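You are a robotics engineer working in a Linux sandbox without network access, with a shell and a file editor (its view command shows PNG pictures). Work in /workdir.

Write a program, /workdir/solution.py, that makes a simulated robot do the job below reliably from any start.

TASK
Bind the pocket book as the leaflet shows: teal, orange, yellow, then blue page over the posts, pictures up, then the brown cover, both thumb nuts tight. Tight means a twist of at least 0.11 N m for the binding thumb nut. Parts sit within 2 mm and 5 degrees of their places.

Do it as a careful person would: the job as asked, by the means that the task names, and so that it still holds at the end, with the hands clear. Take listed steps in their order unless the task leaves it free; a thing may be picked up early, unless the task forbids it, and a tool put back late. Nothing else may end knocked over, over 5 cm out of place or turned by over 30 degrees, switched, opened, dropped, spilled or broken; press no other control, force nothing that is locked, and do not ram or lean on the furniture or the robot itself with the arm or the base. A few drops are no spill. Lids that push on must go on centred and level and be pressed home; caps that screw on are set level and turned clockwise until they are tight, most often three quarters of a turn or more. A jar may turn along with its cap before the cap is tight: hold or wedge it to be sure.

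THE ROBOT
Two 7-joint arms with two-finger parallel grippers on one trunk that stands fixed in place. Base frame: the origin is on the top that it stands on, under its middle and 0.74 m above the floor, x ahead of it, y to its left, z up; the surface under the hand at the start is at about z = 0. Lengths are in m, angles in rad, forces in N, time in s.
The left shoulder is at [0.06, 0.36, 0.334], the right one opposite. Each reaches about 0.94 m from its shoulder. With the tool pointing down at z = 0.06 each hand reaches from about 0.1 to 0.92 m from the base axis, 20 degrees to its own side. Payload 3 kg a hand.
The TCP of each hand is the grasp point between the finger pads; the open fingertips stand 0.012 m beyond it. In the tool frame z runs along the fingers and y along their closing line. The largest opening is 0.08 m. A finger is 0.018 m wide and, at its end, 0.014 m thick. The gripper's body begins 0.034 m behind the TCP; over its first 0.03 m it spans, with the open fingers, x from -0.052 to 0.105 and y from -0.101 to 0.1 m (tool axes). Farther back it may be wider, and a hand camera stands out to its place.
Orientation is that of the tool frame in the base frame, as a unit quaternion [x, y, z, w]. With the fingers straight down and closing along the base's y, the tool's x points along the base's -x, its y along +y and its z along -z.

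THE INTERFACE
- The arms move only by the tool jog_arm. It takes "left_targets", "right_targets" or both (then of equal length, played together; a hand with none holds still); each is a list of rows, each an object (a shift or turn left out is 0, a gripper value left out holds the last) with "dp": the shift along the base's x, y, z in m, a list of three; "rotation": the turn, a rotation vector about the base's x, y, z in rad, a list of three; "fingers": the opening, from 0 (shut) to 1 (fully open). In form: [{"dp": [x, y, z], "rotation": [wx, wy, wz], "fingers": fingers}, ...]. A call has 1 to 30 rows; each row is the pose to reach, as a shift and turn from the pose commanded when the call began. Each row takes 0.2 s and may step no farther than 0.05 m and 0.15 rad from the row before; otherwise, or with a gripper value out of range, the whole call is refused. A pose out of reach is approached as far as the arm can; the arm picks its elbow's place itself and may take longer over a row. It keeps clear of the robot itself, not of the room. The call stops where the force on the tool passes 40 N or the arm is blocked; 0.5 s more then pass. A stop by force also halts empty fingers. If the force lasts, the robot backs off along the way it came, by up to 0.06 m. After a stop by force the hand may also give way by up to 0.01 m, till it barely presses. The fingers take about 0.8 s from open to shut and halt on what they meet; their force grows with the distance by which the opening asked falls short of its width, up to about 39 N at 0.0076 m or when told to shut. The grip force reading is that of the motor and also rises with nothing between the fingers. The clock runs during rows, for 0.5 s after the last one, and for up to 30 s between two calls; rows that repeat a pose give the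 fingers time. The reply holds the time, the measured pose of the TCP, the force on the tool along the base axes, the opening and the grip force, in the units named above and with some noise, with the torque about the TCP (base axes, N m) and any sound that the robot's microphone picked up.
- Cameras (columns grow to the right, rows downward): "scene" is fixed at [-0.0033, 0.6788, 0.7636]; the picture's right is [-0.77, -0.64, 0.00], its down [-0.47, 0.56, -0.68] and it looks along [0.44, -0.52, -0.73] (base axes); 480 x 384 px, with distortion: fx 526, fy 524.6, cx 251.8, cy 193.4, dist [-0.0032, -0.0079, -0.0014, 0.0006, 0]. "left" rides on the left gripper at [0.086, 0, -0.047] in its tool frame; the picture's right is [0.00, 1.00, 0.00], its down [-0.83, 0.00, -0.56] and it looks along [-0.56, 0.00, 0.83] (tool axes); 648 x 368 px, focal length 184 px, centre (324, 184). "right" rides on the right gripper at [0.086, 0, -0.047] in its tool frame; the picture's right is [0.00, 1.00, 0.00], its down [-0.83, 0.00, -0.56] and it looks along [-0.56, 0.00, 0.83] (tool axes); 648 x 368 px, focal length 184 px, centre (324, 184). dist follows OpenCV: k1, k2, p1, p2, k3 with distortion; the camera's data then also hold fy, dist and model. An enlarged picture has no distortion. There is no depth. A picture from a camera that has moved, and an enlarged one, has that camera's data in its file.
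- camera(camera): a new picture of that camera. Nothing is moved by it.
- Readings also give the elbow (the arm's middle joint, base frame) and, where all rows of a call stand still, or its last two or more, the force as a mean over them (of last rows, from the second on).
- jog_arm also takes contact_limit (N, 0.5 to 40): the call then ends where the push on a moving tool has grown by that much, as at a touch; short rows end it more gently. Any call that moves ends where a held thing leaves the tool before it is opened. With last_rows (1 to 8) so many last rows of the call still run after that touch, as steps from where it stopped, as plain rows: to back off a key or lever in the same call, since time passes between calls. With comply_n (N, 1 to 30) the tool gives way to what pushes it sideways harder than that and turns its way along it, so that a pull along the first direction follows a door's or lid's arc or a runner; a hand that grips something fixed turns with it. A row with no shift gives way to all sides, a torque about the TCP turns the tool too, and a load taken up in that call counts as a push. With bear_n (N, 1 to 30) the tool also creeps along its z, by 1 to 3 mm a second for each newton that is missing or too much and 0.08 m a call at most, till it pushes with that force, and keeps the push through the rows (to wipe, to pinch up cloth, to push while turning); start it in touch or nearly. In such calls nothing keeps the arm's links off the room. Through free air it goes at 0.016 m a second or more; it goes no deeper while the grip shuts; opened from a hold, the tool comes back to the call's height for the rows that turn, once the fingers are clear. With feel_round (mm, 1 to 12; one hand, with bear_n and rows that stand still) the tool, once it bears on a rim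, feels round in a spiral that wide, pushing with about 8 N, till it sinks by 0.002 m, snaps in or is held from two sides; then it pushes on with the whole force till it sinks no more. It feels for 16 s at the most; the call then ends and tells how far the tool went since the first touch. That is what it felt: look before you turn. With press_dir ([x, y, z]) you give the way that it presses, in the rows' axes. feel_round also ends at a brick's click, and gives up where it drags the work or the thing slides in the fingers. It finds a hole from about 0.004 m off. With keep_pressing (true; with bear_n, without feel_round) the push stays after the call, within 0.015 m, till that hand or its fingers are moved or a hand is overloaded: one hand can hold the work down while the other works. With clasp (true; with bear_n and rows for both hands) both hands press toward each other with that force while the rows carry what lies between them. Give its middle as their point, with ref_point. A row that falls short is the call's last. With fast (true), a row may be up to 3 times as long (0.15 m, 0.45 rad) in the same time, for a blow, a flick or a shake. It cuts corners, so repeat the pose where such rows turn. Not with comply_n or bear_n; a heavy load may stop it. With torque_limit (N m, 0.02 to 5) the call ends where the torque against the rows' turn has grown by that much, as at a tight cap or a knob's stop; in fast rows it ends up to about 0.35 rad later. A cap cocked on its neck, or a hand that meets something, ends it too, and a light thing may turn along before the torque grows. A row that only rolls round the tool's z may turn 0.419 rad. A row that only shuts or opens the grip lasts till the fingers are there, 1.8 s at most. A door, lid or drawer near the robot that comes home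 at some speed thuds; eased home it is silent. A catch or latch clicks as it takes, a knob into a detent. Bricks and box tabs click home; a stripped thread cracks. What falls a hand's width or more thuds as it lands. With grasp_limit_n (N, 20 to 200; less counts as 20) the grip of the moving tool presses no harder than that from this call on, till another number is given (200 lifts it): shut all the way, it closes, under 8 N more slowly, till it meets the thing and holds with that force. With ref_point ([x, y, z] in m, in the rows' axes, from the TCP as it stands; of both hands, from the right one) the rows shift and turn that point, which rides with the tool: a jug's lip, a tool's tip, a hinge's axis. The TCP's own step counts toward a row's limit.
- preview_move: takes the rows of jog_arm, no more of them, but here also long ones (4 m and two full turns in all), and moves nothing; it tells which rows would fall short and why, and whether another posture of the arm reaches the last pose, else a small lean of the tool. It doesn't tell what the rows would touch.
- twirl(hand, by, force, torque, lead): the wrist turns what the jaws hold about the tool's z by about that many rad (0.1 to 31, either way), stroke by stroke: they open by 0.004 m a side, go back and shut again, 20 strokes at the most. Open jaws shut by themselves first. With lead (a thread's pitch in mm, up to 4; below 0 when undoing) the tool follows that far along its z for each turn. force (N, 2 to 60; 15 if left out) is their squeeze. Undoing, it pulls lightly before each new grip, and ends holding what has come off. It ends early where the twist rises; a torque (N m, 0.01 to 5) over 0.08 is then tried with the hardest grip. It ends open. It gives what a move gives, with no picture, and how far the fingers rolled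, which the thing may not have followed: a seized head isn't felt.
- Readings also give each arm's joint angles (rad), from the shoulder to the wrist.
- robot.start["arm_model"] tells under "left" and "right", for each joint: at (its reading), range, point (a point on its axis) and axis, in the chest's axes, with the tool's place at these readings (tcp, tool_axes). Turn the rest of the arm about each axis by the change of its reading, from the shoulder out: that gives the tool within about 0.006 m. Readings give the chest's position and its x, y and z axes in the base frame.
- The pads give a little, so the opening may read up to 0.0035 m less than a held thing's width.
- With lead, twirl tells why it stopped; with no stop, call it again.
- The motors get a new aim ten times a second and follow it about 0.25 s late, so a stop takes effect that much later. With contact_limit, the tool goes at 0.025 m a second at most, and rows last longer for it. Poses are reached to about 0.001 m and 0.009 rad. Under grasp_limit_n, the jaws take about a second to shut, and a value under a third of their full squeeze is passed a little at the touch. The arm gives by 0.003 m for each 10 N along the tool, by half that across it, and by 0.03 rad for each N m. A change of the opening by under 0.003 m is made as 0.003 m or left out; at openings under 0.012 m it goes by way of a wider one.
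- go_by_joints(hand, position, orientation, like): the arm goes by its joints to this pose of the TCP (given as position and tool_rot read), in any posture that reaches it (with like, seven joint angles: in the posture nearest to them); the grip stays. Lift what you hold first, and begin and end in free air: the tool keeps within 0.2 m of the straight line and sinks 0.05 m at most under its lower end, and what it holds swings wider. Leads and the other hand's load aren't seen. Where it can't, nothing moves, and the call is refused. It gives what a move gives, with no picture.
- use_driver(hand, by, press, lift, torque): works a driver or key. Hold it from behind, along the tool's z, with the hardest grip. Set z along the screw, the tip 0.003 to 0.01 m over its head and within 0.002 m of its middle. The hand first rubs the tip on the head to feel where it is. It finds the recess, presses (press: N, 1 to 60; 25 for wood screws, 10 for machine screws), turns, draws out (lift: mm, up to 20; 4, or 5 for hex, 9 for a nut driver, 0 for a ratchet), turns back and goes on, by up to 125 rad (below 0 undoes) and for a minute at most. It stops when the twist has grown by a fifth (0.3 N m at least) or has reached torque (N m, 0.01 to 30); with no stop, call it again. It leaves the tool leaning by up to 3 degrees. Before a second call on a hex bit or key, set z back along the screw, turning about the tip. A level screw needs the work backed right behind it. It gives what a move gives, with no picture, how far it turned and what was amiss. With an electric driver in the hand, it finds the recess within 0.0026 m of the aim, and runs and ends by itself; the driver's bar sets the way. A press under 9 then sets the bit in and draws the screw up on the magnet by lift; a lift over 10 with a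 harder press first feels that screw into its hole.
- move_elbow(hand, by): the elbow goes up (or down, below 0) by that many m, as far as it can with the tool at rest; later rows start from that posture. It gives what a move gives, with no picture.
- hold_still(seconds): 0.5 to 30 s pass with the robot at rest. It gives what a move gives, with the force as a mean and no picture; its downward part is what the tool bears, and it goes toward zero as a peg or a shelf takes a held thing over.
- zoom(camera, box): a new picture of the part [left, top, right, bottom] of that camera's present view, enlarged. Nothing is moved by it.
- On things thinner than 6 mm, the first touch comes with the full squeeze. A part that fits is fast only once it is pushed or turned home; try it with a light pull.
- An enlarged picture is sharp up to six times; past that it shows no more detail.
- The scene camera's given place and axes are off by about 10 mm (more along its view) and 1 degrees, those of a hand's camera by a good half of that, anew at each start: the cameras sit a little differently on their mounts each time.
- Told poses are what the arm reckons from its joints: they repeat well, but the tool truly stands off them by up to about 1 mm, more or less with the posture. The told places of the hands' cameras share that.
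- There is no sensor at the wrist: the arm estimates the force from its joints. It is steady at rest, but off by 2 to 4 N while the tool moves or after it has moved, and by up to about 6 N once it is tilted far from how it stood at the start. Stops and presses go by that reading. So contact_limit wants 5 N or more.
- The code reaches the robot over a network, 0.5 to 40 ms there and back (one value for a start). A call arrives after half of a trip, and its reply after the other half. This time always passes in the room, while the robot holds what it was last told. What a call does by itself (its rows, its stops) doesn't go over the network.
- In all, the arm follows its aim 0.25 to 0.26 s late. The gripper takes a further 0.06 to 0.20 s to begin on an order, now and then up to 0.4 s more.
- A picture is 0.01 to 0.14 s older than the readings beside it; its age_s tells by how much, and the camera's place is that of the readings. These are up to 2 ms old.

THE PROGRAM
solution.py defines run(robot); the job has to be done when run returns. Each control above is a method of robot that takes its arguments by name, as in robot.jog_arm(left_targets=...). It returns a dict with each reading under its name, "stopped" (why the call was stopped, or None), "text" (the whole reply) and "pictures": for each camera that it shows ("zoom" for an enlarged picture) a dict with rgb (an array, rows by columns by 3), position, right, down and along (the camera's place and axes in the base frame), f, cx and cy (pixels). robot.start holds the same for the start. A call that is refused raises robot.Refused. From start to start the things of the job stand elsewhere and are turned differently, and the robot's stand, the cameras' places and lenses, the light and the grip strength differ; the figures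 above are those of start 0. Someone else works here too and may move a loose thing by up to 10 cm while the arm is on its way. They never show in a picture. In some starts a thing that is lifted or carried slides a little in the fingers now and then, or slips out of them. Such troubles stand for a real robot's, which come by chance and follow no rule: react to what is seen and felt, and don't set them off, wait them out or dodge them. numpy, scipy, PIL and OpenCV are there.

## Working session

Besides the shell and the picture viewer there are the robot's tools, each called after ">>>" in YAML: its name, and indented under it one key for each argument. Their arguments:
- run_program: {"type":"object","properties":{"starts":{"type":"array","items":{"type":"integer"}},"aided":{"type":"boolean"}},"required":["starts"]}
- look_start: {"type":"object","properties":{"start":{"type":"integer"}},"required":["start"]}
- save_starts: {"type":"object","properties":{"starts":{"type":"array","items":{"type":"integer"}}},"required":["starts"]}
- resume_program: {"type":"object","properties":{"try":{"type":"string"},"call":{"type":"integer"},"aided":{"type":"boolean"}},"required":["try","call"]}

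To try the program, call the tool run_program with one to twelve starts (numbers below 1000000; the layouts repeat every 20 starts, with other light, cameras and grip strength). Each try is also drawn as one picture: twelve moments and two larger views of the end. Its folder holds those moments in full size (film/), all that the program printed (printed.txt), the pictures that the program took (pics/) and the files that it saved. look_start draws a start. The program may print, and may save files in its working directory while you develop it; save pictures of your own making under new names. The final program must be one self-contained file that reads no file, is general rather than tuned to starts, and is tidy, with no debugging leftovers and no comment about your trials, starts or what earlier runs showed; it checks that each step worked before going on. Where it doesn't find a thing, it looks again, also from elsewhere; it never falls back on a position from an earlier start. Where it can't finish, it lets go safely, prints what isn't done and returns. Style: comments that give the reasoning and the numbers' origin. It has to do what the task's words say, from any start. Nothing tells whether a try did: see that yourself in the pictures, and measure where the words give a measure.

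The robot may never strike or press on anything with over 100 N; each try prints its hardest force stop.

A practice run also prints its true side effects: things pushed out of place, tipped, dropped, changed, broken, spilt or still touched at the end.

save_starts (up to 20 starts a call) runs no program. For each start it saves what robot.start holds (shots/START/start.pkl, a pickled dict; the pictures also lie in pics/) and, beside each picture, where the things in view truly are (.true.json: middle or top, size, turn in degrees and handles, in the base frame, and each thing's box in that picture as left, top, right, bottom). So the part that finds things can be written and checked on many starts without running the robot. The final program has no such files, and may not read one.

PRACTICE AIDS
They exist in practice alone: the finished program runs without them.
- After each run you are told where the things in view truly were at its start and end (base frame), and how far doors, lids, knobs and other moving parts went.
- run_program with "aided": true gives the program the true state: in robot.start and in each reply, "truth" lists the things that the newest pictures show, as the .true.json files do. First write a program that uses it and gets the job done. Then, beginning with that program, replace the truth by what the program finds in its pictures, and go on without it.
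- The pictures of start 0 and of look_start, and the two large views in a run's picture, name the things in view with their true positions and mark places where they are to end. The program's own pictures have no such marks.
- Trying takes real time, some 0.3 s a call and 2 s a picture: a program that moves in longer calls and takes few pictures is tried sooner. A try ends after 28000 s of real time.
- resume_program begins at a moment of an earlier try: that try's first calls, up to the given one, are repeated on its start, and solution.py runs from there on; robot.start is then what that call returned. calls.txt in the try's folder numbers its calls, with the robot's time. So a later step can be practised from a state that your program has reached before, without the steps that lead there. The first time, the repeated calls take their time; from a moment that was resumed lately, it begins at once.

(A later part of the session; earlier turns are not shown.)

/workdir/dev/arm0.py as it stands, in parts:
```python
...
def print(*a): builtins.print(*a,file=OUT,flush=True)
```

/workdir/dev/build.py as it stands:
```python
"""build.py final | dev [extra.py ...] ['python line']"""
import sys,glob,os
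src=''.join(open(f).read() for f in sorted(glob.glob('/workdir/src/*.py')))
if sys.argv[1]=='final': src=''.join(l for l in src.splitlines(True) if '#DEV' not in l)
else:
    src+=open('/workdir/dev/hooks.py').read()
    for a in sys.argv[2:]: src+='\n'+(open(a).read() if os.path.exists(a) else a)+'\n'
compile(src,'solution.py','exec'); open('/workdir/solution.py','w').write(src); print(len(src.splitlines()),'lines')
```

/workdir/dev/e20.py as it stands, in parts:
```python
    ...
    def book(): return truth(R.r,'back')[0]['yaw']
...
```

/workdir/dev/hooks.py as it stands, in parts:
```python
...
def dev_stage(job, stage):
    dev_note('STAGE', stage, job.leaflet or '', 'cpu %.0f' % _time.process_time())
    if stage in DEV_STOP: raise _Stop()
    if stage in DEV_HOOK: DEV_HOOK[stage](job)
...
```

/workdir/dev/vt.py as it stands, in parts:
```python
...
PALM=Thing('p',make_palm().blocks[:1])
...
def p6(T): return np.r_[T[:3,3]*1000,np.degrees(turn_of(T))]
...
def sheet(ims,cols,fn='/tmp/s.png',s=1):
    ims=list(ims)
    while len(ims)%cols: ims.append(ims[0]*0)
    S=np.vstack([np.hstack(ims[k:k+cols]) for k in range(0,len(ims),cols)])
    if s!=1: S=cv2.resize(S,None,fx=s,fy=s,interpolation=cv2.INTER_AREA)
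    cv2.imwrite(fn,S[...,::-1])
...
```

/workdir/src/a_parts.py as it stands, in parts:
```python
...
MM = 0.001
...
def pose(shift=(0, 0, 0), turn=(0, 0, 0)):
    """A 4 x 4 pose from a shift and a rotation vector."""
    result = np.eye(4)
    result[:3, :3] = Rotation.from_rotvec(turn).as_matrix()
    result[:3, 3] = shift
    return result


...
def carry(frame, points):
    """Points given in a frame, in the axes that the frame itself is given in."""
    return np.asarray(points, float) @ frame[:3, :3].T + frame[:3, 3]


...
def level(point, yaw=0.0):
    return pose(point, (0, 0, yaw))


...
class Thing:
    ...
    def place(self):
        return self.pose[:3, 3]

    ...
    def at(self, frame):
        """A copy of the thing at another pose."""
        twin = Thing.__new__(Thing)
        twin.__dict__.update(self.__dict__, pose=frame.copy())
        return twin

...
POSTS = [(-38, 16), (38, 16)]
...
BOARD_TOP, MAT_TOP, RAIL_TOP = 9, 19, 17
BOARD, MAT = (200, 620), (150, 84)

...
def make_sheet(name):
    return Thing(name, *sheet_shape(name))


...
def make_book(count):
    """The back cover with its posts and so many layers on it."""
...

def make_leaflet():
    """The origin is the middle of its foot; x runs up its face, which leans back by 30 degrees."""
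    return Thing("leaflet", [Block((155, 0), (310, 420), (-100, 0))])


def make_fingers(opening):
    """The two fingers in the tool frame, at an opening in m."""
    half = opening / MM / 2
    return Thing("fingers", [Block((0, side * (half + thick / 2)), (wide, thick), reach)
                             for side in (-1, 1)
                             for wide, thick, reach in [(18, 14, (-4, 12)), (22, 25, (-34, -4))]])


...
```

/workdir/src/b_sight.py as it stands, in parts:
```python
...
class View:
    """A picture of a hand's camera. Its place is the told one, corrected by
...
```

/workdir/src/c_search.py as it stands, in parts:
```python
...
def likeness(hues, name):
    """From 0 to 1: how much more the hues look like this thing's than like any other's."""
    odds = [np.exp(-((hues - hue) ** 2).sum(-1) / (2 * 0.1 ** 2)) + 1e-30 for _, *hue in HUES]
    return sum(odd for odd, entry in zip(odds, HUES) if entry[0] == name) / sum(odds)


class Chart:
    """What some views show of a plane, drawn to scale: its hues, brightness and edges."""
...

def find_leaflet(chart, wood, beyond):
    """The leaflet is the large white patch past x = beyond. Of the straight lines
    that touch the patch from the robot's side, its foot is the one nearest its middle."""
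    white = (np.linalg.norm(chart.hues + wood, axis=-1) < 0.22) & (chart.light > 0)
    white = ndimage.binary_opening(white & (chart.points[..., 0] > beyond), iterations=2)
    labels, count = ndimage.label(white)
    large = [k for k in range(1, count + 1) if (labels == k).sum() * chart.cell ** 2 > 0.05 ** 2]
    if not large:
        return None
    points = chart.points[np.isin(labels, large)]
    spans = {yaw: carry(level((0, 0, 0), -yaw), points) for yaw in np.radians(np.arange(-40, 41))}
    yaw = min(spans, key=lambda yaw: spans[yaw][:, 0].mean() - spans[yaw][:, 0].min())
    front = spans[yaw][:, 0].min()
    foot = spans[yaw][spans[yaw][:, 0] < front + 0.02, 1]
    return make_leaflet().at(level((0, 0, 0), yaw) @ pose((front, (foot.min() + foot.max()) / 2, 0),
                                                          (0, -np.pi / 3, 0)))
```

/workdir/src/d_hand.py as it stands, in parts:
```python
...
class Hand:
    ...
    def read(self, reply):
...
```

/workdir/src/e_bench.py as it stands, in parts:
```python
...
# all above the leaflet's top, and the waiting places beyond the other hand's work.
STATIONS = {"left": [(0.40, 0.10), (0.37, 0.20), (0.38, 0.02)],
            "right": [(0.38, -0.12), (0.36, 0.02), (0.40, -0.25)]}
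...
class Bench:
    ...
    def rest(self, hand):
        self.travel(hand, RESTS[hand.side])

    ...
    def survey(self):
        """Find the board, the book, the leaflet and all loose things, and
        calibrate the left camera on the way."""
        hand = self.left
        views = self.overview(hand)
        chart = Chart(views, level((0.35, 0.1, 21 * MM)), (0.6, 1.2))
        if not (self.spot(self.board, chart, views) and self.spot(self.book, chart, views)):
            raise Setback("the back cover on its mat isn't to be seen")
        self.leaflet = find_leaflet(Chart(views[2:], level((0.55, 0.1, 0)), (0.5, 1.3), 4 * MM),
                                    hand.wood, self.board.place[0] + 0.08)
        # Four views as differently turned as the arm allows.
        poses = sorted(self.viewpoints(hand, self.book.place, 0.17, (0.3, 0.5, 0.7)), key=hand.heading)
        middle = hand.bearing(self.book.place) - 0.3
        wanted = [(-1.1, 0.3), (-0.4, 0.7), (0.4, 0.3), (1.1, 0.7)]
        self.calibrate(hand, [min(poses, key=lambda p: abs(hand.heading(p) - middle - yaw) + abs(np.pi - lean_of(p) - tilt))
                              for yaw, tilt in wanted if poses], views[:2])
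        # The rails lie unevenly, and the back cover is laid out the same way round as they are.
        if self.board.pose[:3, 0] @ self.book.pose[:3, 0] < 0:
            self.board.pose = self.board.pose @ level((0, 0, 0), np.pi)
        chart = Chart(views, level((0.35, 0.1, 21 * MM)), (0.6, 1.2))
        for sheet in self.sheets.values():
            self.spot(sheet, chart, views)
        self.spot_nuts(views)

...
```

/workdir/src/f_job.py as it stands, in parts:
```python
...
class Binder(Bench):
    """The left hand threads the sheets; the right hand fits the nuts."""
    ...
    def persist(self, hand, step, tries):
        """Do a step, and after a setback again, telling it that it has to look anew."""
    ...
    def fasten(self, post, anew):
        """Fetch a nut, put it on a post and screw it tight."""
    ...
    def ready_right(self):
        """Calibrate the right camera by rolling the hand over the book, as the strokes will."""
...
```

```bash
cd /workdir; cut -c1-230 runs/024_start3/dbg.txt
```

```text
  7   6.9 spot board [1.16, 0.79]
  7   6.9 spot book [1.05, 0.82]
 15  21.6 calibrated left [ 2.04 -0.98  5.48 -0.19 -0.19  0.11] [0.86 0.87 0.8  0.85] book@[319.3 124.8  18.7  -0.1   0.   -0.2] err[-0.7 -0.2 -0.6] yaw -0.2 tilt 0/0 board@[319.3 124.7  -0.2   0.1   0.2  -0.2] err[-0.6 -0.3 -0.7]
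 15  21.6 posts [ 0.01 -0.01  0.07  0.06 -0.05 -0.02] [319.31 124.78  18.75   0.     0.    -0.22]
 15  21.6 spot teal [1.73, 1.15]
 15  21.6 spot orange [1.75, 1.2]
 15  21.6 spot yellow [1.36, 0.93]
 15  21.6 spot blue [1.73, 1.18]
 15  21.6 spot brown [1.07, 0.82]
 15  21.6 nuts [(1.78, [0.472, -0.118, 0.0]), (1.37, [0.229, 0.148, 0.009]), (0.71, [0.59, 0.188, 0.0]), (0.54, [0.658, 0.152, 0.0])]
 15  21.6 STAGE pages  cpu 18
 15  21.6 seated? 185.9 [-5.26 -5.39] 0.002
 17  36.0 track 0.89 moved [-0.16 -0.21 -0.9   0.06  0.26  0.03] teal@[319.8 310.4  16.5  -0.    0.4  -0.2] err[-0.2 -0.6 -1. ] yaw -0.2 tilt 0/0
 17  36.0 grip [   0.      0.     11.99   -0.   -145.62   -0.  ] 0.066 at [ 319.89  310.45   28.53   -0.2  -145.26   -0.05]
 20  39.4 track 0.9 moved [ 0.05  0.31 -0.4  -0.16 -0.13  0.06] teal@[319.9 310.7  16.1  -0.2   0.2  -0.1] err[-0.1 -0.2 -1.3] yaw -0.1 tilt 0/0
 23  43.0 book 0.8 moved [-0.16  0.34 -0.32  0.14  0.24  0.15] book@[319.1 125.1  18.4   0.1   0.3  -0.1] err[-0.8  0.1 -0.9] yaw -0.1 tilt 0/0
 25  44.5 track 0.9 moved [-0.44 -0.12  0.4  -0.52  0.07 -0.2 ] teal@[319.1 124.4  57.1  -0.6   0.1  -0.3] err[ 0.  -0.6 -1.3] yaw -0.3 tilt 1/1
 28  48.0 track 0.9 moved [ 0.12  0.01  0.17 -0.47 -0.23 -0.02] teal@[319.6 124.7  27.7  -0.3  -0.4  -0.3] err[-0.4 -0.3 -0.8] yaw -0.3 tilt 1/1
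 28  48.0 threading 0.41 [4.61 5.13] tips 0.0235 None
 31  50.0 track 0.92 moved [ 0.18 -0.23  0.11 -0.08  0.57 -0.09] teal@[319.5 124.6  22.9  -0.1   0.6  -0.3] err[-0.5 -0.4 -0.6] yaw -0.3 tilt 1/0
 31  50.0 seated? 0.35 [ 0.47 -0.28] 0.01
 31  50.0 book 0.84 moved [ 0.09 -0.23 -0.05 -0.33  0.34 -0.05] book@[319.4 124.5  18.7  -0.3   0.3  -0.3] err[-0.5 -0.4 -0.6] yaw -0.3 tilt 0/0
 31  50.0 posts [-0.13 -0.03 -0.04  0.33 -0.34  0.08] [319.27 124.51  18.66   0.     0.    -0.2 ]
 31  50.0 seated? 185.17 [-7.98 -7.96] 0.004
 33  52.2 track 0.88 moved [ 0.51 -0.77 -1.49 -0.02  0.23 -0.21] orange@[319.5 -61.3  16.3  -0.3   0.2  -0.1] err[-0.5 -0.2 -1.2] yaw -0.1 tilt 0/0
 33  52.2 grip [  14.      0.     11.99   -0.   -145.62   -0.  ] 0.066 at [ 333.53  -61.23   28.2    -0.28 -145.41    0.27]
 36  55.8 track 0.88 moved [-0.05 -0.2   0.09  0.11 -0.02  0.  ] orange@[319.4 -61.5  16.4  -0.1   0.2  -0.1] err[-0.6 -0.4 -1.1] yaw -0.1 tilt 0/0
 39  59.4 book 0.72 moved [ 0.45  0.4  -0.71  0.25 -0.27 -0.04] book@[319.8 124.9  18.   -0.1   0.1  -0.3] err[-0.1 -0.  -1.3] yaw -0.3 tilt 0/0
 41  61.0 track 0.89 moved [-0.44 -0.06  0.52  0.45  0.11  0.03] orange@[319.  124.6  57.3   0.4   0.3  -0.1] err[ 0.  -0.4 -0.2] yaw -0.1 tilt 1/1
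 44  64.2 track 0.9 moved [-0.02 -0.14  0.11 -0.25 -0.29 -0.02] orange@[319.6 124.7  31.   -0.3  -0.2  -0.1] err[-0.4 -0.3 -0.5] yaw -0.1 tilt 0/0
 44  64.2 threading 0.42 [5.12 5.44] tips 0.0205 None
 47  66.4 track 0.91 moved [ 0.32  0.22  0.12 -0.16  0.48 -0.01] orange@[319.6 124.7  25.8  -0.2   0.5  -0.2] err[-0.4 -0.3 -0.7] yaw -0.2 tilt 1/0
 47  66.4 seated? 0.39 [ 0.39 -0.24] 0.009
 47  66.4 book 0.81 moved [0.24 0.18 0.01 0.07 0.3  0.04] book@[319.5 124.7  18.7   0.1   0.3  -0.2] err[-0.4 -0.3 -0.6] yaw -0.2 tilt 0/0
 47  66.4 posts [-0.29 -0.19 -0.09 -0.07 -0.3   0.01] [319.22 124.51  18.58   0.     0.    -0.14]
 47  66.4 seated? 270.79 [-12.02 -12.16] 0.002
 49  69.2 track 0.86 moved [ 0.12 -0.38 -0.24  0.07  0.22  0.15] yellow@[319.9 394.8  16.3  -0.    0.3  -0.2] err[-0.1 -0.2 -1.2] yaw -0.2 tilt 0/0
 49  69.2 grip [ -14.      0.     11.99   -0.   -145.62   -0.  ] 0.066 at [ 305.94  394.84   28.33   -0.22 -145.3    -0.06]
 52  72.7 track 0.81 moved [-0.03 -0.31 -0.7   0.22 -0.04  0.  ] yellow@[319.8 394.5  15.6   0.2   0.3  -0.2] err[-0.2 -0.5 -2. ] yaw -0.2 tilt 0/0
 55  76.9 book 0.79 moved [ 0.11  0.55 -0.08 -0.02 -0.11 -0.  ] book@[319.6 125.2  18.6   0.1   0.2  -0.2] err[-0.3  0.2 -0.7] yaw -0.2 tilt 0/0
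 57  78.4 track 0.85 moved [-0.79  0.11 -3.67 -2.22  6.7   0.26] yellow@[318.5 123.9  52.8  -2.4   6.6  -0. ] err[-0.3 -1.1 -0.6] yaw -0.0 tilt 7/8
 57  78.4 SETBACK the yellow sheet has slid too far in the fingers
 67  90.2 spot yellow [1.36, 0.92]
 67  90.2 spot brown [1.09, 0.8]
 67  90.2 nuts [(1.65, [0.471, -0.117, 0.0]), (0.95, [0.228, 0.148, 0.009]), (0.81, [0.595, 0.171, 0.0]), (0.59, [0.561, 0.212, 0.0])]
 71 102.2 found 0.81 yellow@[320.2 394.5  15.5  -0.6   0.3  -0.2] err[ 0.1 -0.4 -2. ] yaw -0.2 tilt 1/0
 71 102.2 track 0.0 moved [0. 0. 0. 0. 0. 0.] blue@[319.2  23.1  17.6  -0.    0.1  -0.1] err[-0.8  0.1  0.1] yaw -0.1 tilt 0/0
 71 102.2 track 0.68 moved [-0.33  0.01 -1.68 -0.11  0.03 -0.04] brown@[319.3 226.7  16.2  -0.2   0.1  -0.1] err[-0.7 -0.3 -0.8] yaw -0.1 tilt 0/0
 71 102.2 seated? 270.1 [-13.04 -13.43] 0.011
 75 112.2 book 0.82 moved [ 0.27  0.42  0.11  0.02 -0.47  0.  ] book@[319.8 125.1  18.8   0.1  -0.2  -0.2] err[-0.3  0.1 -0.5] yaw -0.2 tilt 0/0
 75 112.2 posts [ 0.13 -0.08 -0.08 -0.08  0.18  0.12] [319.91 125.04  18.7    0.     0.    -0.03]
 75 112.2 seated? 269.63 [-13.16 -13.56] 0.011
 77 117.3 track 0.86 moved [-0.    0.06  0.98  0.35  0.03  0.09] yellow@[320.2 394.6  16.5  -0.2   0.3  -0.2] err[ 0.2 -0.4 -1. ] yaw -0.2 tilt 0/0
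 77 117.3 grip [ -14.      0.     11.99   -0.   -145.62   -0.  ] 0.066 at [ 306.23  394.7    28.54   -0.28 -145.3     0.23]
 80 120.8 track 0.83 moved [-0.04 -0.09 -0.21  0.26 -0.02  0.02] yellow@[320.1 394.5  16.3   0.    0.3  -0.1] err[ 0.1 -0.5 -1.2] yaw -0.1 tilt 0/0
 83 124.9 book 0.77 moved [-0.06  0.14 -0.3   0.07  0.29  0.07] book@[319.7 125.3  18.5   0.1   0.1  -0.1] err[-0.2  0.2 -0.8] yaw -0.1 tilt 0/0
 85 126.5 track 0.9 moved [-0.34 -0.16  0.3   0.73  0.12 -0.12] yellow@[319.3 125.2  57.3   0.7   0.2  -0.2] err[-0.7 -0.9 -0.2] yaw -0.2 tilt 1/0
 88 129.5 track 0.88 moved [ 0.12  0.17  0.38  0.11 -1.94  0.06] yellow@[320.6 125.7  33.9   0.2  -2.2   0.3] err[-0.4 -0.3 -0.6] yaw 0.3 tilt 2/2
 88 129.5 threading 1.06 [3.8  6.76] tips 0.0175 None
 91 131.5 track 0.91 moved [ 0.19  0.28 -0.28  0.05  0.43 -0.11] yellow@[320.1 125.3  28.4   0.1   0.4  -0.1] err[-0.9  0.3 -1.1] yaw -0.1 tilt 0/0
 91 131.5 seated? 0.42 [ 0.02 -0.55] 0.008
 91 131.5 book 0.85 moved [ 0.1   0.27 -0.42 -0.14  0.25 -0.08] book@[320.  125.3  18.3  -0.1   0.3  -0.1] err[ 0.1  0.3 -1. ] yaw -0.1 tilt 0/0
 91 131.5 posts [-0.35  0.04 -0.05  0.14 -0.25  0.01] [319.66 125.36  18.23   0.     0.    -0.1 ]
 91 131.5 seated? 102.31 [-13.54 -13.65] 0.002
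 93 133.4 track 0.89 moved [ 0.24 -0.29 -1.29  0.15  0.27 -0.04] blue@[319.5  22.8  16.3   0.1   0.4  -0.1] err[-0.5 -0.2 -1.2] yaw -0.1 tilt 0/0
 93 133.4 grip [   0.      0.     11.99   -0.   -145.62   -0.  ] 0.066 at [ 319.55   22.76   28.33   -0.08 -145.26   -0.2 ]
 96 136.9 track 0.89 moved [ 0.09  0.22 -0.16 -0.01 -0.03 -0.  ] blue@[319.6  23.   16.2   0.1   0.3  -0.1] err[-0.4  0.  -1.3] yaw -0.1 tilt 0/0
 99 140.1 book 0.71 moved [ 0.68  0.2  -0.54  0.08 -0.43 -0.26] book@[320.7 125.5  17.7  -0.1  -0.2  -0.4] err[ 0.7  0.5 -1.6] yaw -0.4 tilt 0/0
101 141.6 track 0.88 moved [-0.38  0.06 -2.32 -0.35  0.71 -0.06] blue@[319.3 125.8  54.8  -0.6   0.7  -0.2] err[-0.7 -0.1 -0.7] yaw -0.2 tilt 1/1
104 144.7 track 0.87 moved [ 0.43 -0.32 -0.25 -0.2   0.19 -0.04] blue@[320.2 124.9  32.3  -0.2   0.1  -0.3] err[ 0.2 -0.1 -1.2] yaw -0.3 tilt 0/0
104 144.7 threading 0.83 [1.12 0.92] tips 0.0145 None
107 146.7 track 0.91 moved [ 0.38 -0.14  0.71  0.39  0.42 -0.24] blue@[320.  125.2  31.9   0.4   0.4  -0.3] err[0.  0.2 0.4] yaw -0.3 tilt 1/0
107 146.7 seated? 0.54 [1.09 0.54] 0.01
107 146.7 book 0.81 moved [ 0.38 -0.13  0.67 -0.13  0.52 -0.21] book@[320.  125.2  18.9  -0.1   0.5  -0.3] err[ 0.2  0.3 -0.4] yaw -0.3 tilt 1/0
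107 146.7 posts [-0.07  0.04 -0.03  0.13 -0.52 -0.05] [319.97 125.27  18.88   0.     0.    -0.37]
107 146.7 seated? 101.58 [-18.69 -18.83] 0.004
109 149.2 track 0.9 moved [ 0.39 -0.01 -0.09  0.21  0.07 -0.06] brown@[319.7 226.7  16.1   0.    0.2  -0.2] err[-0.3 -0.3 -0.9] yaw -0.2 tilt 0/0
109 149.2 grip [  14.      0.     11.99   -0.   -145.62   -0.  ] 0.066 at [ 333.74  226.63   28.02   -0.23 -145.45   -0.11]
112 152.7 track 0.91 moved [ 0.23  0.1  -0.16  0.25  0.12  0.03] brown@[319.9 226.8  15.9   0.3   0.3  -0.2] err[-0.1 -0.2 -1.1] yaw -0.2 tilt 0/0
115 155.9 book 0.63 moved [-0.2   0.18 -0.45  0.5  -0.17  0.1 ] book@[319.8 125.4  18.5   0.4   0.4  -0.2] err[-0.1  0.3 -0.8] yaw -0.2 tilt 1/0
117 157.5 track 0.91 moved [ 0.09 -0.25  0.21 -0.03  0.3  -0.46] brown@[319.5 125.6  57.2   0.1   0.2  -0.9] err[-0.5 -0.4 -0.8] yaw 0.1 tilt 0/0
120 160.2 track 0.9 moved [ 0.04  0.2   0.21  0.21 -0.1  -0.03] brown@[319.9 124.9  38.8  -0.1  -0.1  -0.5] err[-0.1 -0.1 -1.2] yaw -0.5 tilt 0/1
120 160.2 threading 0.46 [3.8  3.96] tips 0.0115 None
123 162.7 track 0.9 moved [-0.46 -0.25 -1.12  0.88  0.17  0.01] brown@[319.5 125.   33.8   0.9   0.2  -0.4] err[-0.5 -0.  -1.2] yaw -0.4 tilt 1/0
123 162.7 seated? 0.53 [-0.76 -0.98] 0.016
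123 162.7 book 0.83 moved [-0.14 -0.19 -0.49  0.16 -0.15  0.09] book@[319.8 125.1  18.4   0.2  -0.1  -0.3] err[-0.2  0.  -0.9] yaw -0.3 tilt 0/0
123 162.7 posts [ 0.16  0.08 -0.02 -0.16  0.15  0.04] [319.99 125.16  18.36   0.     0.    -0.23]
124 166.3 STAGE nuts  cpu 37
124 166.3 END elbows {'left': [array([-0.05,  0.16,  0.54]), array([0.27, 0.49, 0.66])], 'right': [array([-0.02, -0.38,  0.64]), array([ 0.17, -0.31,  0.65])]} cpu 37
```

View /workdir/runs/024_start3/film.png

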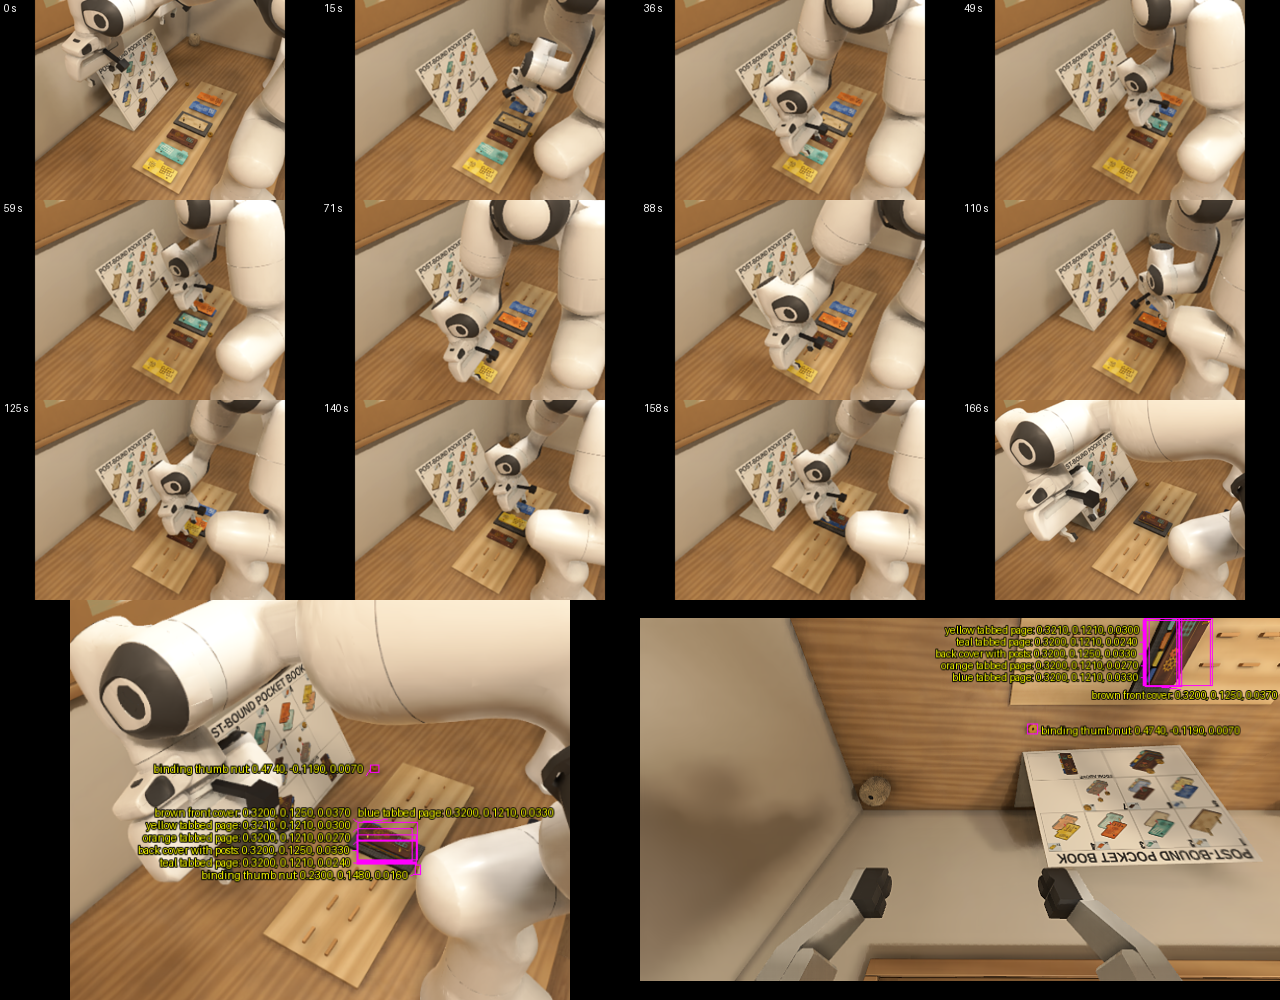

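```bash
cd /workdir; cat dev/vt.py; ls runs/024_start3 runs/024_start3/pics | head -30; head -12 runs/024_start3/calls.txt | cut -c1-200
```

```text
import sys,pickle,time,types,glob
import numpy as np, cv2
np.set_printoptions(precision=2,suppress=True,linewidth=200)
for f in sorted(glob.glob('/workdir/src/[a-c]_*.py')): exec(compile(open(f).read(),f,'exec'))
PALM=Thing('p',make_palm().blocks[:1])
def H(): return types.SimpleNamespace(correction=np.eye(4))
def mkview(t,hand,w=0.08): return View(t[2],hand,[make_fingers(w).at(t[3]),PALM.at(t[3])])
def p6(T): return np.r_[T[:3,3]*1000,np.degrees(turn_of(T))]
def tr(truth,name): return [t for t in truth if name in t['name']]
def tpose(t):
    dy=0.004 if 'tabbed' in t['name'] else 0
    T=level((t['centre'][0],t['centre'][1],t['foot_top_z'][0]),np.radians(t['yaw']+90))
    return T@pose((0,dy,0))
def draw(view,things,others=(),s=1,rot=True):
    im=cv2.resize(view.rgb.astype(np.uint8),None,fx=s,fy=s,interpolation=cv2.INTER_CUBIC)
    for t in things:
        P,px,d,n=view.outline(t,[o for o in [*things,*others] if o is not t])
        if not len(P): continue
        off,w=view.find_edges(px,n,np.maximum(0.5*MM*view.f/d,0.8))
        for q,ww in zip(px,w): cv2.circle(im,tuple(np.round(((q+0.5)*s-0.5)*16).astype(int)),12,(0,255,0) if ww>0.4 else (255,0,255),-1,cv2.LINE_AA,4)
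    return cv2.rotate(im,cv2.ROTATE_180) if rot else im
def sheet(ims,cols,fn='/tmp/s.png',s=1):
    ims=list(ims)
    while len(ims)%cols: ims.append(ims[0]*0)
    S=np.vstack([np.hstack(ims[k:k+cols]) for k in range(0,len(ims),cols)])
    if s!=1: S=cv2.resize(S,None,fx=s,fy=s,interpolation=cv2.INTER_AREA)
    cv2.imwrite(fn,S[...,::-1])
def ortho(view,T,x0,x1,y0,y1,z,res):
    xs=np.arange(x1,x0,-res); ys=np.arange(y1,y0,-res)
    X,Y=np.meshgrid(xs,ys,indexing='ij'); P=carry(T,np.stack([X,Y,0*X+z],-1)*MM)
    return view.colours(view.project(P)[0]).astype(np.uint8)
def resid(thing,views,sel,others=()):
    out=[]
    for v in views:
        P,px,d,n=v.outline(thing,others)
        if not len(P): continue
        off,w=v.find_edges(px,n,np.maximum(0.6*MM*v.f/d,1)); loc=carry(inverse(thing.pose),P)*1000
        for name,f,outward in sel:
            m=f(loc)&(w>0.3)
            if m.any():
                o=outward(loc[m]); g=((v.project(P[m]+MM*(o@thing.pose[:3,:3].T))[0]-px[m])*n[m]).sum(1)
                k=np.abs(g)>0.4*MM*v.f/d[m]
                out+=[(name,a) for a in off[m][k]/g[k]]
    return {nm:(round(float(np.median([a for n_,a in out if n_==nm])),2),sum(n_==nm for n_,a in out)) for nm,_,_ in sel if any(n_==nm for n_,a in out)}
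def wood_of(views): return np.median(np.concatenate([tones(v.rgb)[::4,::4,1:].reshape(-1,2) for v in views]),0)
runs/024_start3:
calls.txt
dbg.txt
film
film.png
pics
printed.txt
solution.py
views.pkl

runs/024_start3/pics:
000_left.json
000_left.png
000_right.json
000_right.png
000_scene.json
000_scene.png
006_zoom.json
006_zoom.png
007_zoom.json
007_zoom.png
008_zoom.json
008_zoom.png
011_zoom.json
011_zoom.png
013_zoom.json
013_zoom.png
015_zoom.json
015_zoom.png
018_zoom.json
1 1.3 s jog_arm
2 2.4 s jog_arm
3 4.6 s jog_arm
4 6.9 s jog_arm
5 7.0 s zoom
6 7.0 s zoom
7 7.1 s zoom
8 15.3 s jog_arm
9 15.4 s zoom
10 17.2 s jog_arm
11 17.2 s zoom
12 19.8 s jog_arm
```

```bash
cd /workdir; cat >> dev/vt.py <<'E'
def load_run(d):
    """views of a run: list of (record, View)"""
    from PIL import Image
    out=[]
    for r in pickle.load(open(d+'/views.pkl','rb')):
        off=r.get('off',0)
        fn='%s/pics/%03d_zoom.png'%(d,r['call']+1+off)
        rgb=np.array(Image.open(fn).convert('RGB'))
        h=types.SimpleNamespace(correction=r['correction'],wood=r['wood'])
        T=r['told']
        v=View(dict(rgb=rgb,f=r['f'],cx=r['centre'][0]+.5,cy=r['centre'][1]+.5,right=T[:3,0],down=T[:3,1],along=T[:3,2],position=T[:3,3]),h,[make_fingers(r['opening']).at(r['tool']),PALM.at(r['tool'])])
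        out.append((r,v))
    return out
def rec_things(r):
    o=[]
    for n,p in r['things']:
        t={'board':make_board,'nut':make_nut,'book':lambda:make_book(r['bound'])}.get(n,lambda:make_sheet(n))()
        o.append(t.at(p))
    return o
E
cat > dev/t7.py <<'E'
exec(open('/workdir/dev/vt.py').read())
ims=[]
for d in sys.argv[1:]:
    V=load_run(d); wood=V[4][0]['wood']
    v=V[2][1]; v.hand.wood=wood
    ch=Chart([v],level((0.55,0.1,0)),(0.5,1.3),4*MM)
    w=(np.linalg.norm(ch.hues+wood,axis=-1))
    print(wood, find_leaflet(ch,wood,0.40))
    ims+=[v.rgb.astype(np.uint8)[::-1,::-1], cv2.resize(np.dstack([np.clip(255-w*400,0,255),np.clip(128+ch.light*200,0,255),0*w]).astype(np.uint8)[::-1,::-1],(648,368))]
sheet(ims,2)
E
python3 dev/t7.py runs/024_start3 runs/024_start9
```

```text
Traceback (most recent call last):
  File "/workdir/dev/t7.py", line 4, in <module>
    V=load_run(d); wood=V[4][0]['wood']
  File "<string>", line 53, in load_run
FileNotFoundError: [Errno 2] No such file or directory: 'runs/024_start3/pics/010_zoom.png'
```

View /tmp/s.png

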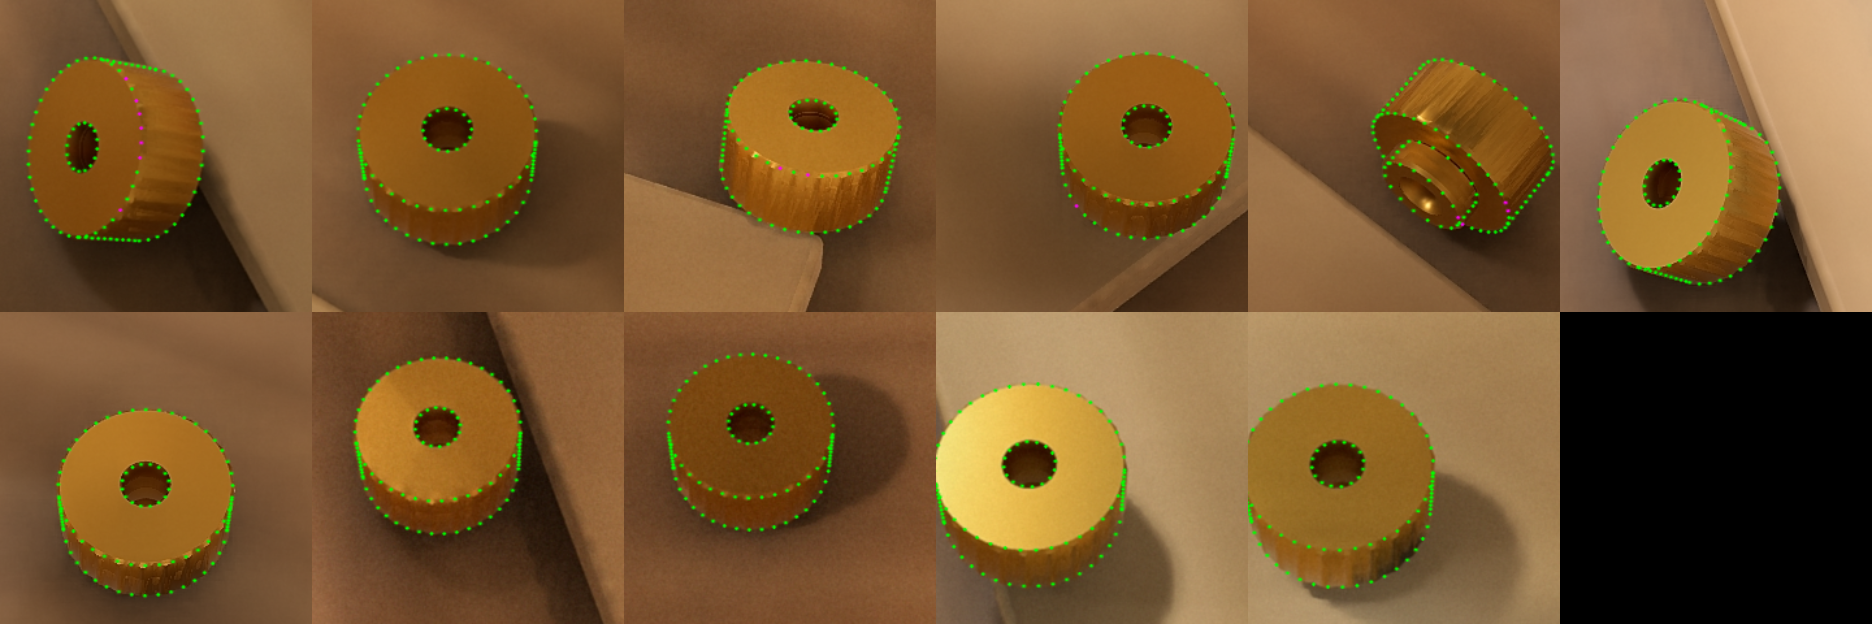

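```bash
cd /workdir; python3 - <<'E'
s=open('dev/vt.py').read()
s=s.replace("""    for r in pickle.load(open(d+'/views.pkl','rb')):
        off=r.get('off',0)
        fn='%s/pics/%03d_zoom.png'%(d,r['call']+1+off)
""","""    R=pickle.load(open(d+'/views.pkl','rb'))
    F=sorted(glob.glob(d+'/pics/*_zoom.png'),key=lambda f:int(f.split('/')[-1].split('_')[0]))[-len(R):]
    for r,fn in zip(R,F):
""")
open('dev/vt.py','w').write(s)
E
python3 dev/t7.py runs/024_start3 runs/024_start9
```

```text
[ 0.32 -0.47] None
[ 0.26 -0.39] <__main__.Thing object at 0x7f315b11cfd0>
```

View /tmp/s.png

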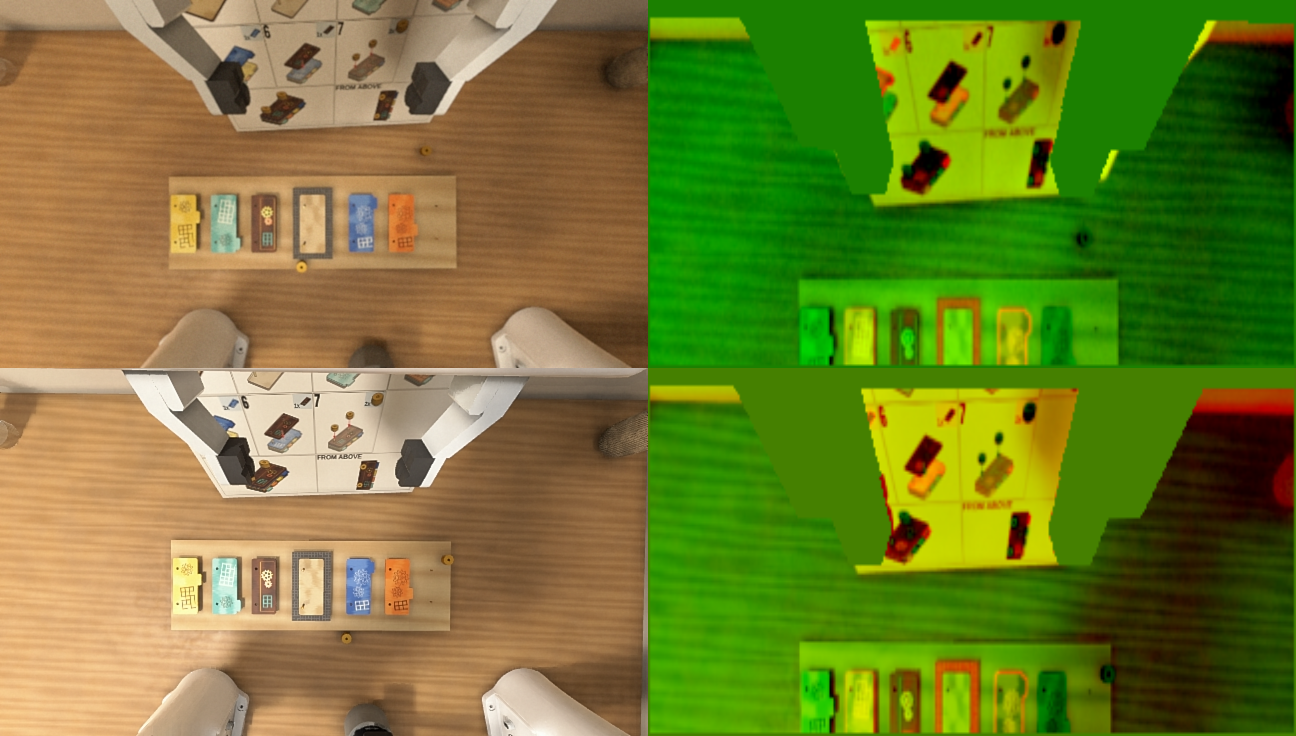

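```bash
cd /workdir; cat > dev/t8.py <<'E'
exec(open('/workdir/dev/vt.py').read())
for d in sys.argv[1:]:
    V=load_run(d); wood=V[4][0]['wood']
    v=V[2][1]; v.hand.wood=wood
    print([ {k:t[k] for k in t if k!='box'} for t in V[2][0]['truth'] if 'leaflet' in t['name']])
    ch=Chart([v],level((0.55,0.1,0)),(0.5,1.3),4*MM)
    P=ch.points; m=(P[...,0]>0.58)&(P[...,0]<0.7)&(abs(P[...,1]-0.1)<0.1)
    print(np.percentile(ch.hues[m],[10,30,50,70,90],axis=0).T, np.percentile(ch.light[m],[10,30,50,70,90]))
E
python3 dev/t8.py runs/024_start3 runs/024_start9; python3 - <<'E'
import glob,json
for s in range(20):
    for f in glob.glob('/workdir/shots/%d/pics/*scene.true.json'%s)+glob.glob('/workdir/shots/%d/*scene*.true.json'%s):
        T=json.load(open(f)); T=T if isinstance(T,list) else T.get('things',T)
        for t in T:
            if 'leaflet' in t['name']: print(s,[ (k,t[k]) for k in t if k in('centre','size','yaw')])
E
```

```text
[{'name': 'binding leaflet', 'centre': [0.623, 0.085, 0.133], 'size': [0.42, 0.193, 0.265], 'yaw': -87.0, 'tilt': 0, 'foot_top_z': [0.0, 0.265]}]
[[-0.19 -0.18 -0.17 -0.17 -0.01]
 [ 0.13  0.23  0.24  0.24  0.26]] [-0.5   0.05  0.3   0.33  0.36]
[{'name': 'binding leaflet', 'centre': [0.618, 0.116, 0.133], 'size': [0.42, 0.193, 0.265], 'yaw': -88.0, 'tilt': 0, 'foot_top_z': [0.0, 0.265]}]
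[[-0.19 -0.19 -0.18 -0.17 -0.04]
 [ 0.15  0.25  0.26  0.26  0.27]] [-0.17  0.19  0.4   0.41  0.42]
0 [('centre', [0.608, 0.069, 0.133]), ('size', [0.42, 0.193, 0.265]), ('yaw', -89.0)]
1 [('centre', [0.604, 0.131, 0.133]), ('size', [0.42, 0.193, 0.265]), ('yaw', -86.0)]
2 [('centre', [0.604, 0.084, 0.133]), ('size', [0.42, 0.193, 0.265]), ('yaw', -93.0)]
3 [('centre', [0.623, 0.085, 0.133]), ('size', [0.42, 0.193, 0.265]), ('yaw', -87.0)]
4 [('centre', [0.564, 0.062, 0.133]), ('size', [0.42, 0.193, 0.265]), ('yaw', -89.0)]
5 [('centre', [0.604, 0.088, 0.133]), ('size', [0.42, 0.193, 0.265]), ('yaw', -91.0)]
6 [('centre', [0.566, 0.059, 0.133]), ('size', [0.42, 0.193, 0.265]), ('yaw', -92.0)]
7 [('centre', [0.623, 0.356, 0.133]), ('size', [0.42, 0.193, 0.265]), ('yaw', -90.0)]
8 [('centre', [0.555, 0.204, 0.133]), ('size', [0.42, 0.193, 0.265]), ('yaw', -94.0)]
9 [('centre', [0.618, 0.116, 0.133]), ('size', [0.42, 0.193, 0.265]), ('yaw', -88.0)]
10 [('centre', [0.61, 0.067, 0.133]), ('size', [0.42, 0.193, 0.265]), ('yaw', -90.0)]
11 [('centre', [0.611, 0.116, 0.133]), ('size', [0.42, 0.193, 0.265]), ('yaw', -92.0)]
12 [('centre', [0.577, 0.027, 0.133]), ('size', [0.42, 0.193, 0.265]), ('yaw', -91.0)]
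13 [('centre', [0.615, 0.048, 0.133]), ('size', [0.42, 0.193, 0.265]), ('yaw', -87.0)]
14 [('centre', [0.625, 0.278, 0.133]), ('size', [0.42, 0.193, 0.265]), ('yaw', -90.0)]
15 [('centre', [0.605, 0.019, 0.133]), ('size', [0.42, 0.193, 0.265]), ('yaw', -94.0)]
16 [('centre', [0.622, 0.029, 0.133]), ('size', [0.42, 0.193, 0.265]), ('yaw', -91.0)]
17 [('centre', [0.577, 0.167, 0.133]), ('size', [0.42, 0.193, 0.265]), ('yaw', -91.0)]
18 [('centre', [0.614, 0.166, 0.133]), ('size', [0.42, 0.193, 0.265]), ('yaw', -88.0)]
19 [('centre', [0.613, 0.17, 0.133]), ('size', [0.42, 0.193, 0.265]), ('yaw', -88.0)]
```

```bash
cd /workdir; python3 - <<'E'
s=open('src/c_search.py').read()
i=s.index('def find_leaflet')
s=s[:i]+'''def find_leaflet(chart):
    """The leaflet is a large white patch, and white has the hue of the board's grey mat.
    Of the lines that touch the patch from the robot's side, its foot is the one nearest its middle."""
    white = ndimage.binary_opening(likeness(chart.hues, "board") > 0.5, iterations=2)
    labels, count = ndimage.label(white)
    large = [k for k in range(1, count + 1) if (labels == k).sum() * chart.cell ** 2 > 0.06 ** 2]
    if not large:
        return None
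    points = chart.points[np.isin(labels, large)]
    spans = {yaw: carry(level((0, 0, 0), -yaw), points) for yaw in np.radians(np.arange(-25, 26))}
    yaw = min(spans, key=lambda yaw: spans[yaw][:, 0].mean() - spans[yaw][:, 0].min())
    front = spans[yaw][:, 0].min()
    foot = spans[yaw][spans[yaw][:, 0] < front + 0.03, 1]
    # The fingers may hide either end, so what isn't seen of its width is added on both sides.
    width = LEAFLET_WIDTH + abs(LEAFLET_WIDTH - np.ptp(foot) / MM)
    return make_leaflet(width).at(level((0, 0, 0), yaw)
                                  @ pose((front, (foot.min() + foot.max()) / 2, 0), (0, -np.pi / 3, 0)))
'''
open('src/c_search.py','w').write(s)
s=open('src/a_parts.py').read()
s=s.replace('def make_leaflet():','def make_leaflet(width):').replace('(310, 420)','(310, width)').replace("BOARD, MAT = (200, 620), (150, 84)","BOARD, MAT, LEAFLET_WIDTH = (200, 620), (150, 84), 420")
open('src/a_parts.py','w').write(s)
s=open('src/e_bench.py').read()
s=s.replace('''        self.leaflet = find_leaflet(Chart(views[2:], level((0.55, 0.1, 0)), (0.5, 1.3), 4 * MM),
                                    hand.wood, self.board.place[0] + 0.08)
''','''        self.leaflet = find_leaflet(Chart(views[2:], level(self.board.place + (0.26, 0, 0)), (0.3, 1.0), 4 * MM))
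''')
s=s.replace('"left": [(0.40, 0.10), (0.37, 0.20), (0.38, 0.02)]','"left": [(0.42, 0.10), (0.37, 0.20), (0.38, 0.02)]')
open('src/e_bench.py','w').write(s)
E
cat > dev/t7.py <<'E'
exec(open('/workdir/dev/vt.py').read())
for d in sys.argv[1:]:
    V=load_run(d); wood=V[4][0]['wood']
    v=V[2][1]; v.hand.wood=wood
    b=dict(V[8][0]['things'])['board'][:3,3]
    L=find_leaflet(Chart([v],level(b+(0.26,0,0)),(0.3,1.0),4*MM))
    print(L and (p6(L.pose),L.blocks[0].half*2, L.points.min(0),L.points.max(0)))
E
python3 dev/t7.py runs/024_start3 runs/024_start9
cat > dev/x_nuts.py <<'E'
# resume after the pages
def _work(self):
    self.bound, self.book, self.sheets = 5, make_book(5), {}
    self.persist(self.left, lambda anew: self.survey(), 3)
    self.home = self.book.pose
    self.rest(self.left)
    dev_stage(self, "nuts")
    self.persist(self.right, lambda anew: self.ready_right(), 3)
    for post in range(len(POSTS)):
        self.persist(self.right, lambda anew: self.fasten(post, anew), 7)
Binder.work = _work
E
python3 dev/build.py dev
```

```text
(array([526.9 , 128.03,   0.  ,   1.05, -59.99,   1.81]), array([0.31, 0.55, 0.1 ]), array([ 0.52, -0.15, -0.05]), array([0.78, 0.41, 0.27]))
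(array([528.72,  76.55,   0.  ,   1.05, -59.99,   1.81]), array([0.31, 0.55, 0.1 ]), array([ 0.52, -0.2 , -0.05]), array([0.78, 0.36, 0.27]))
1572 lines
```

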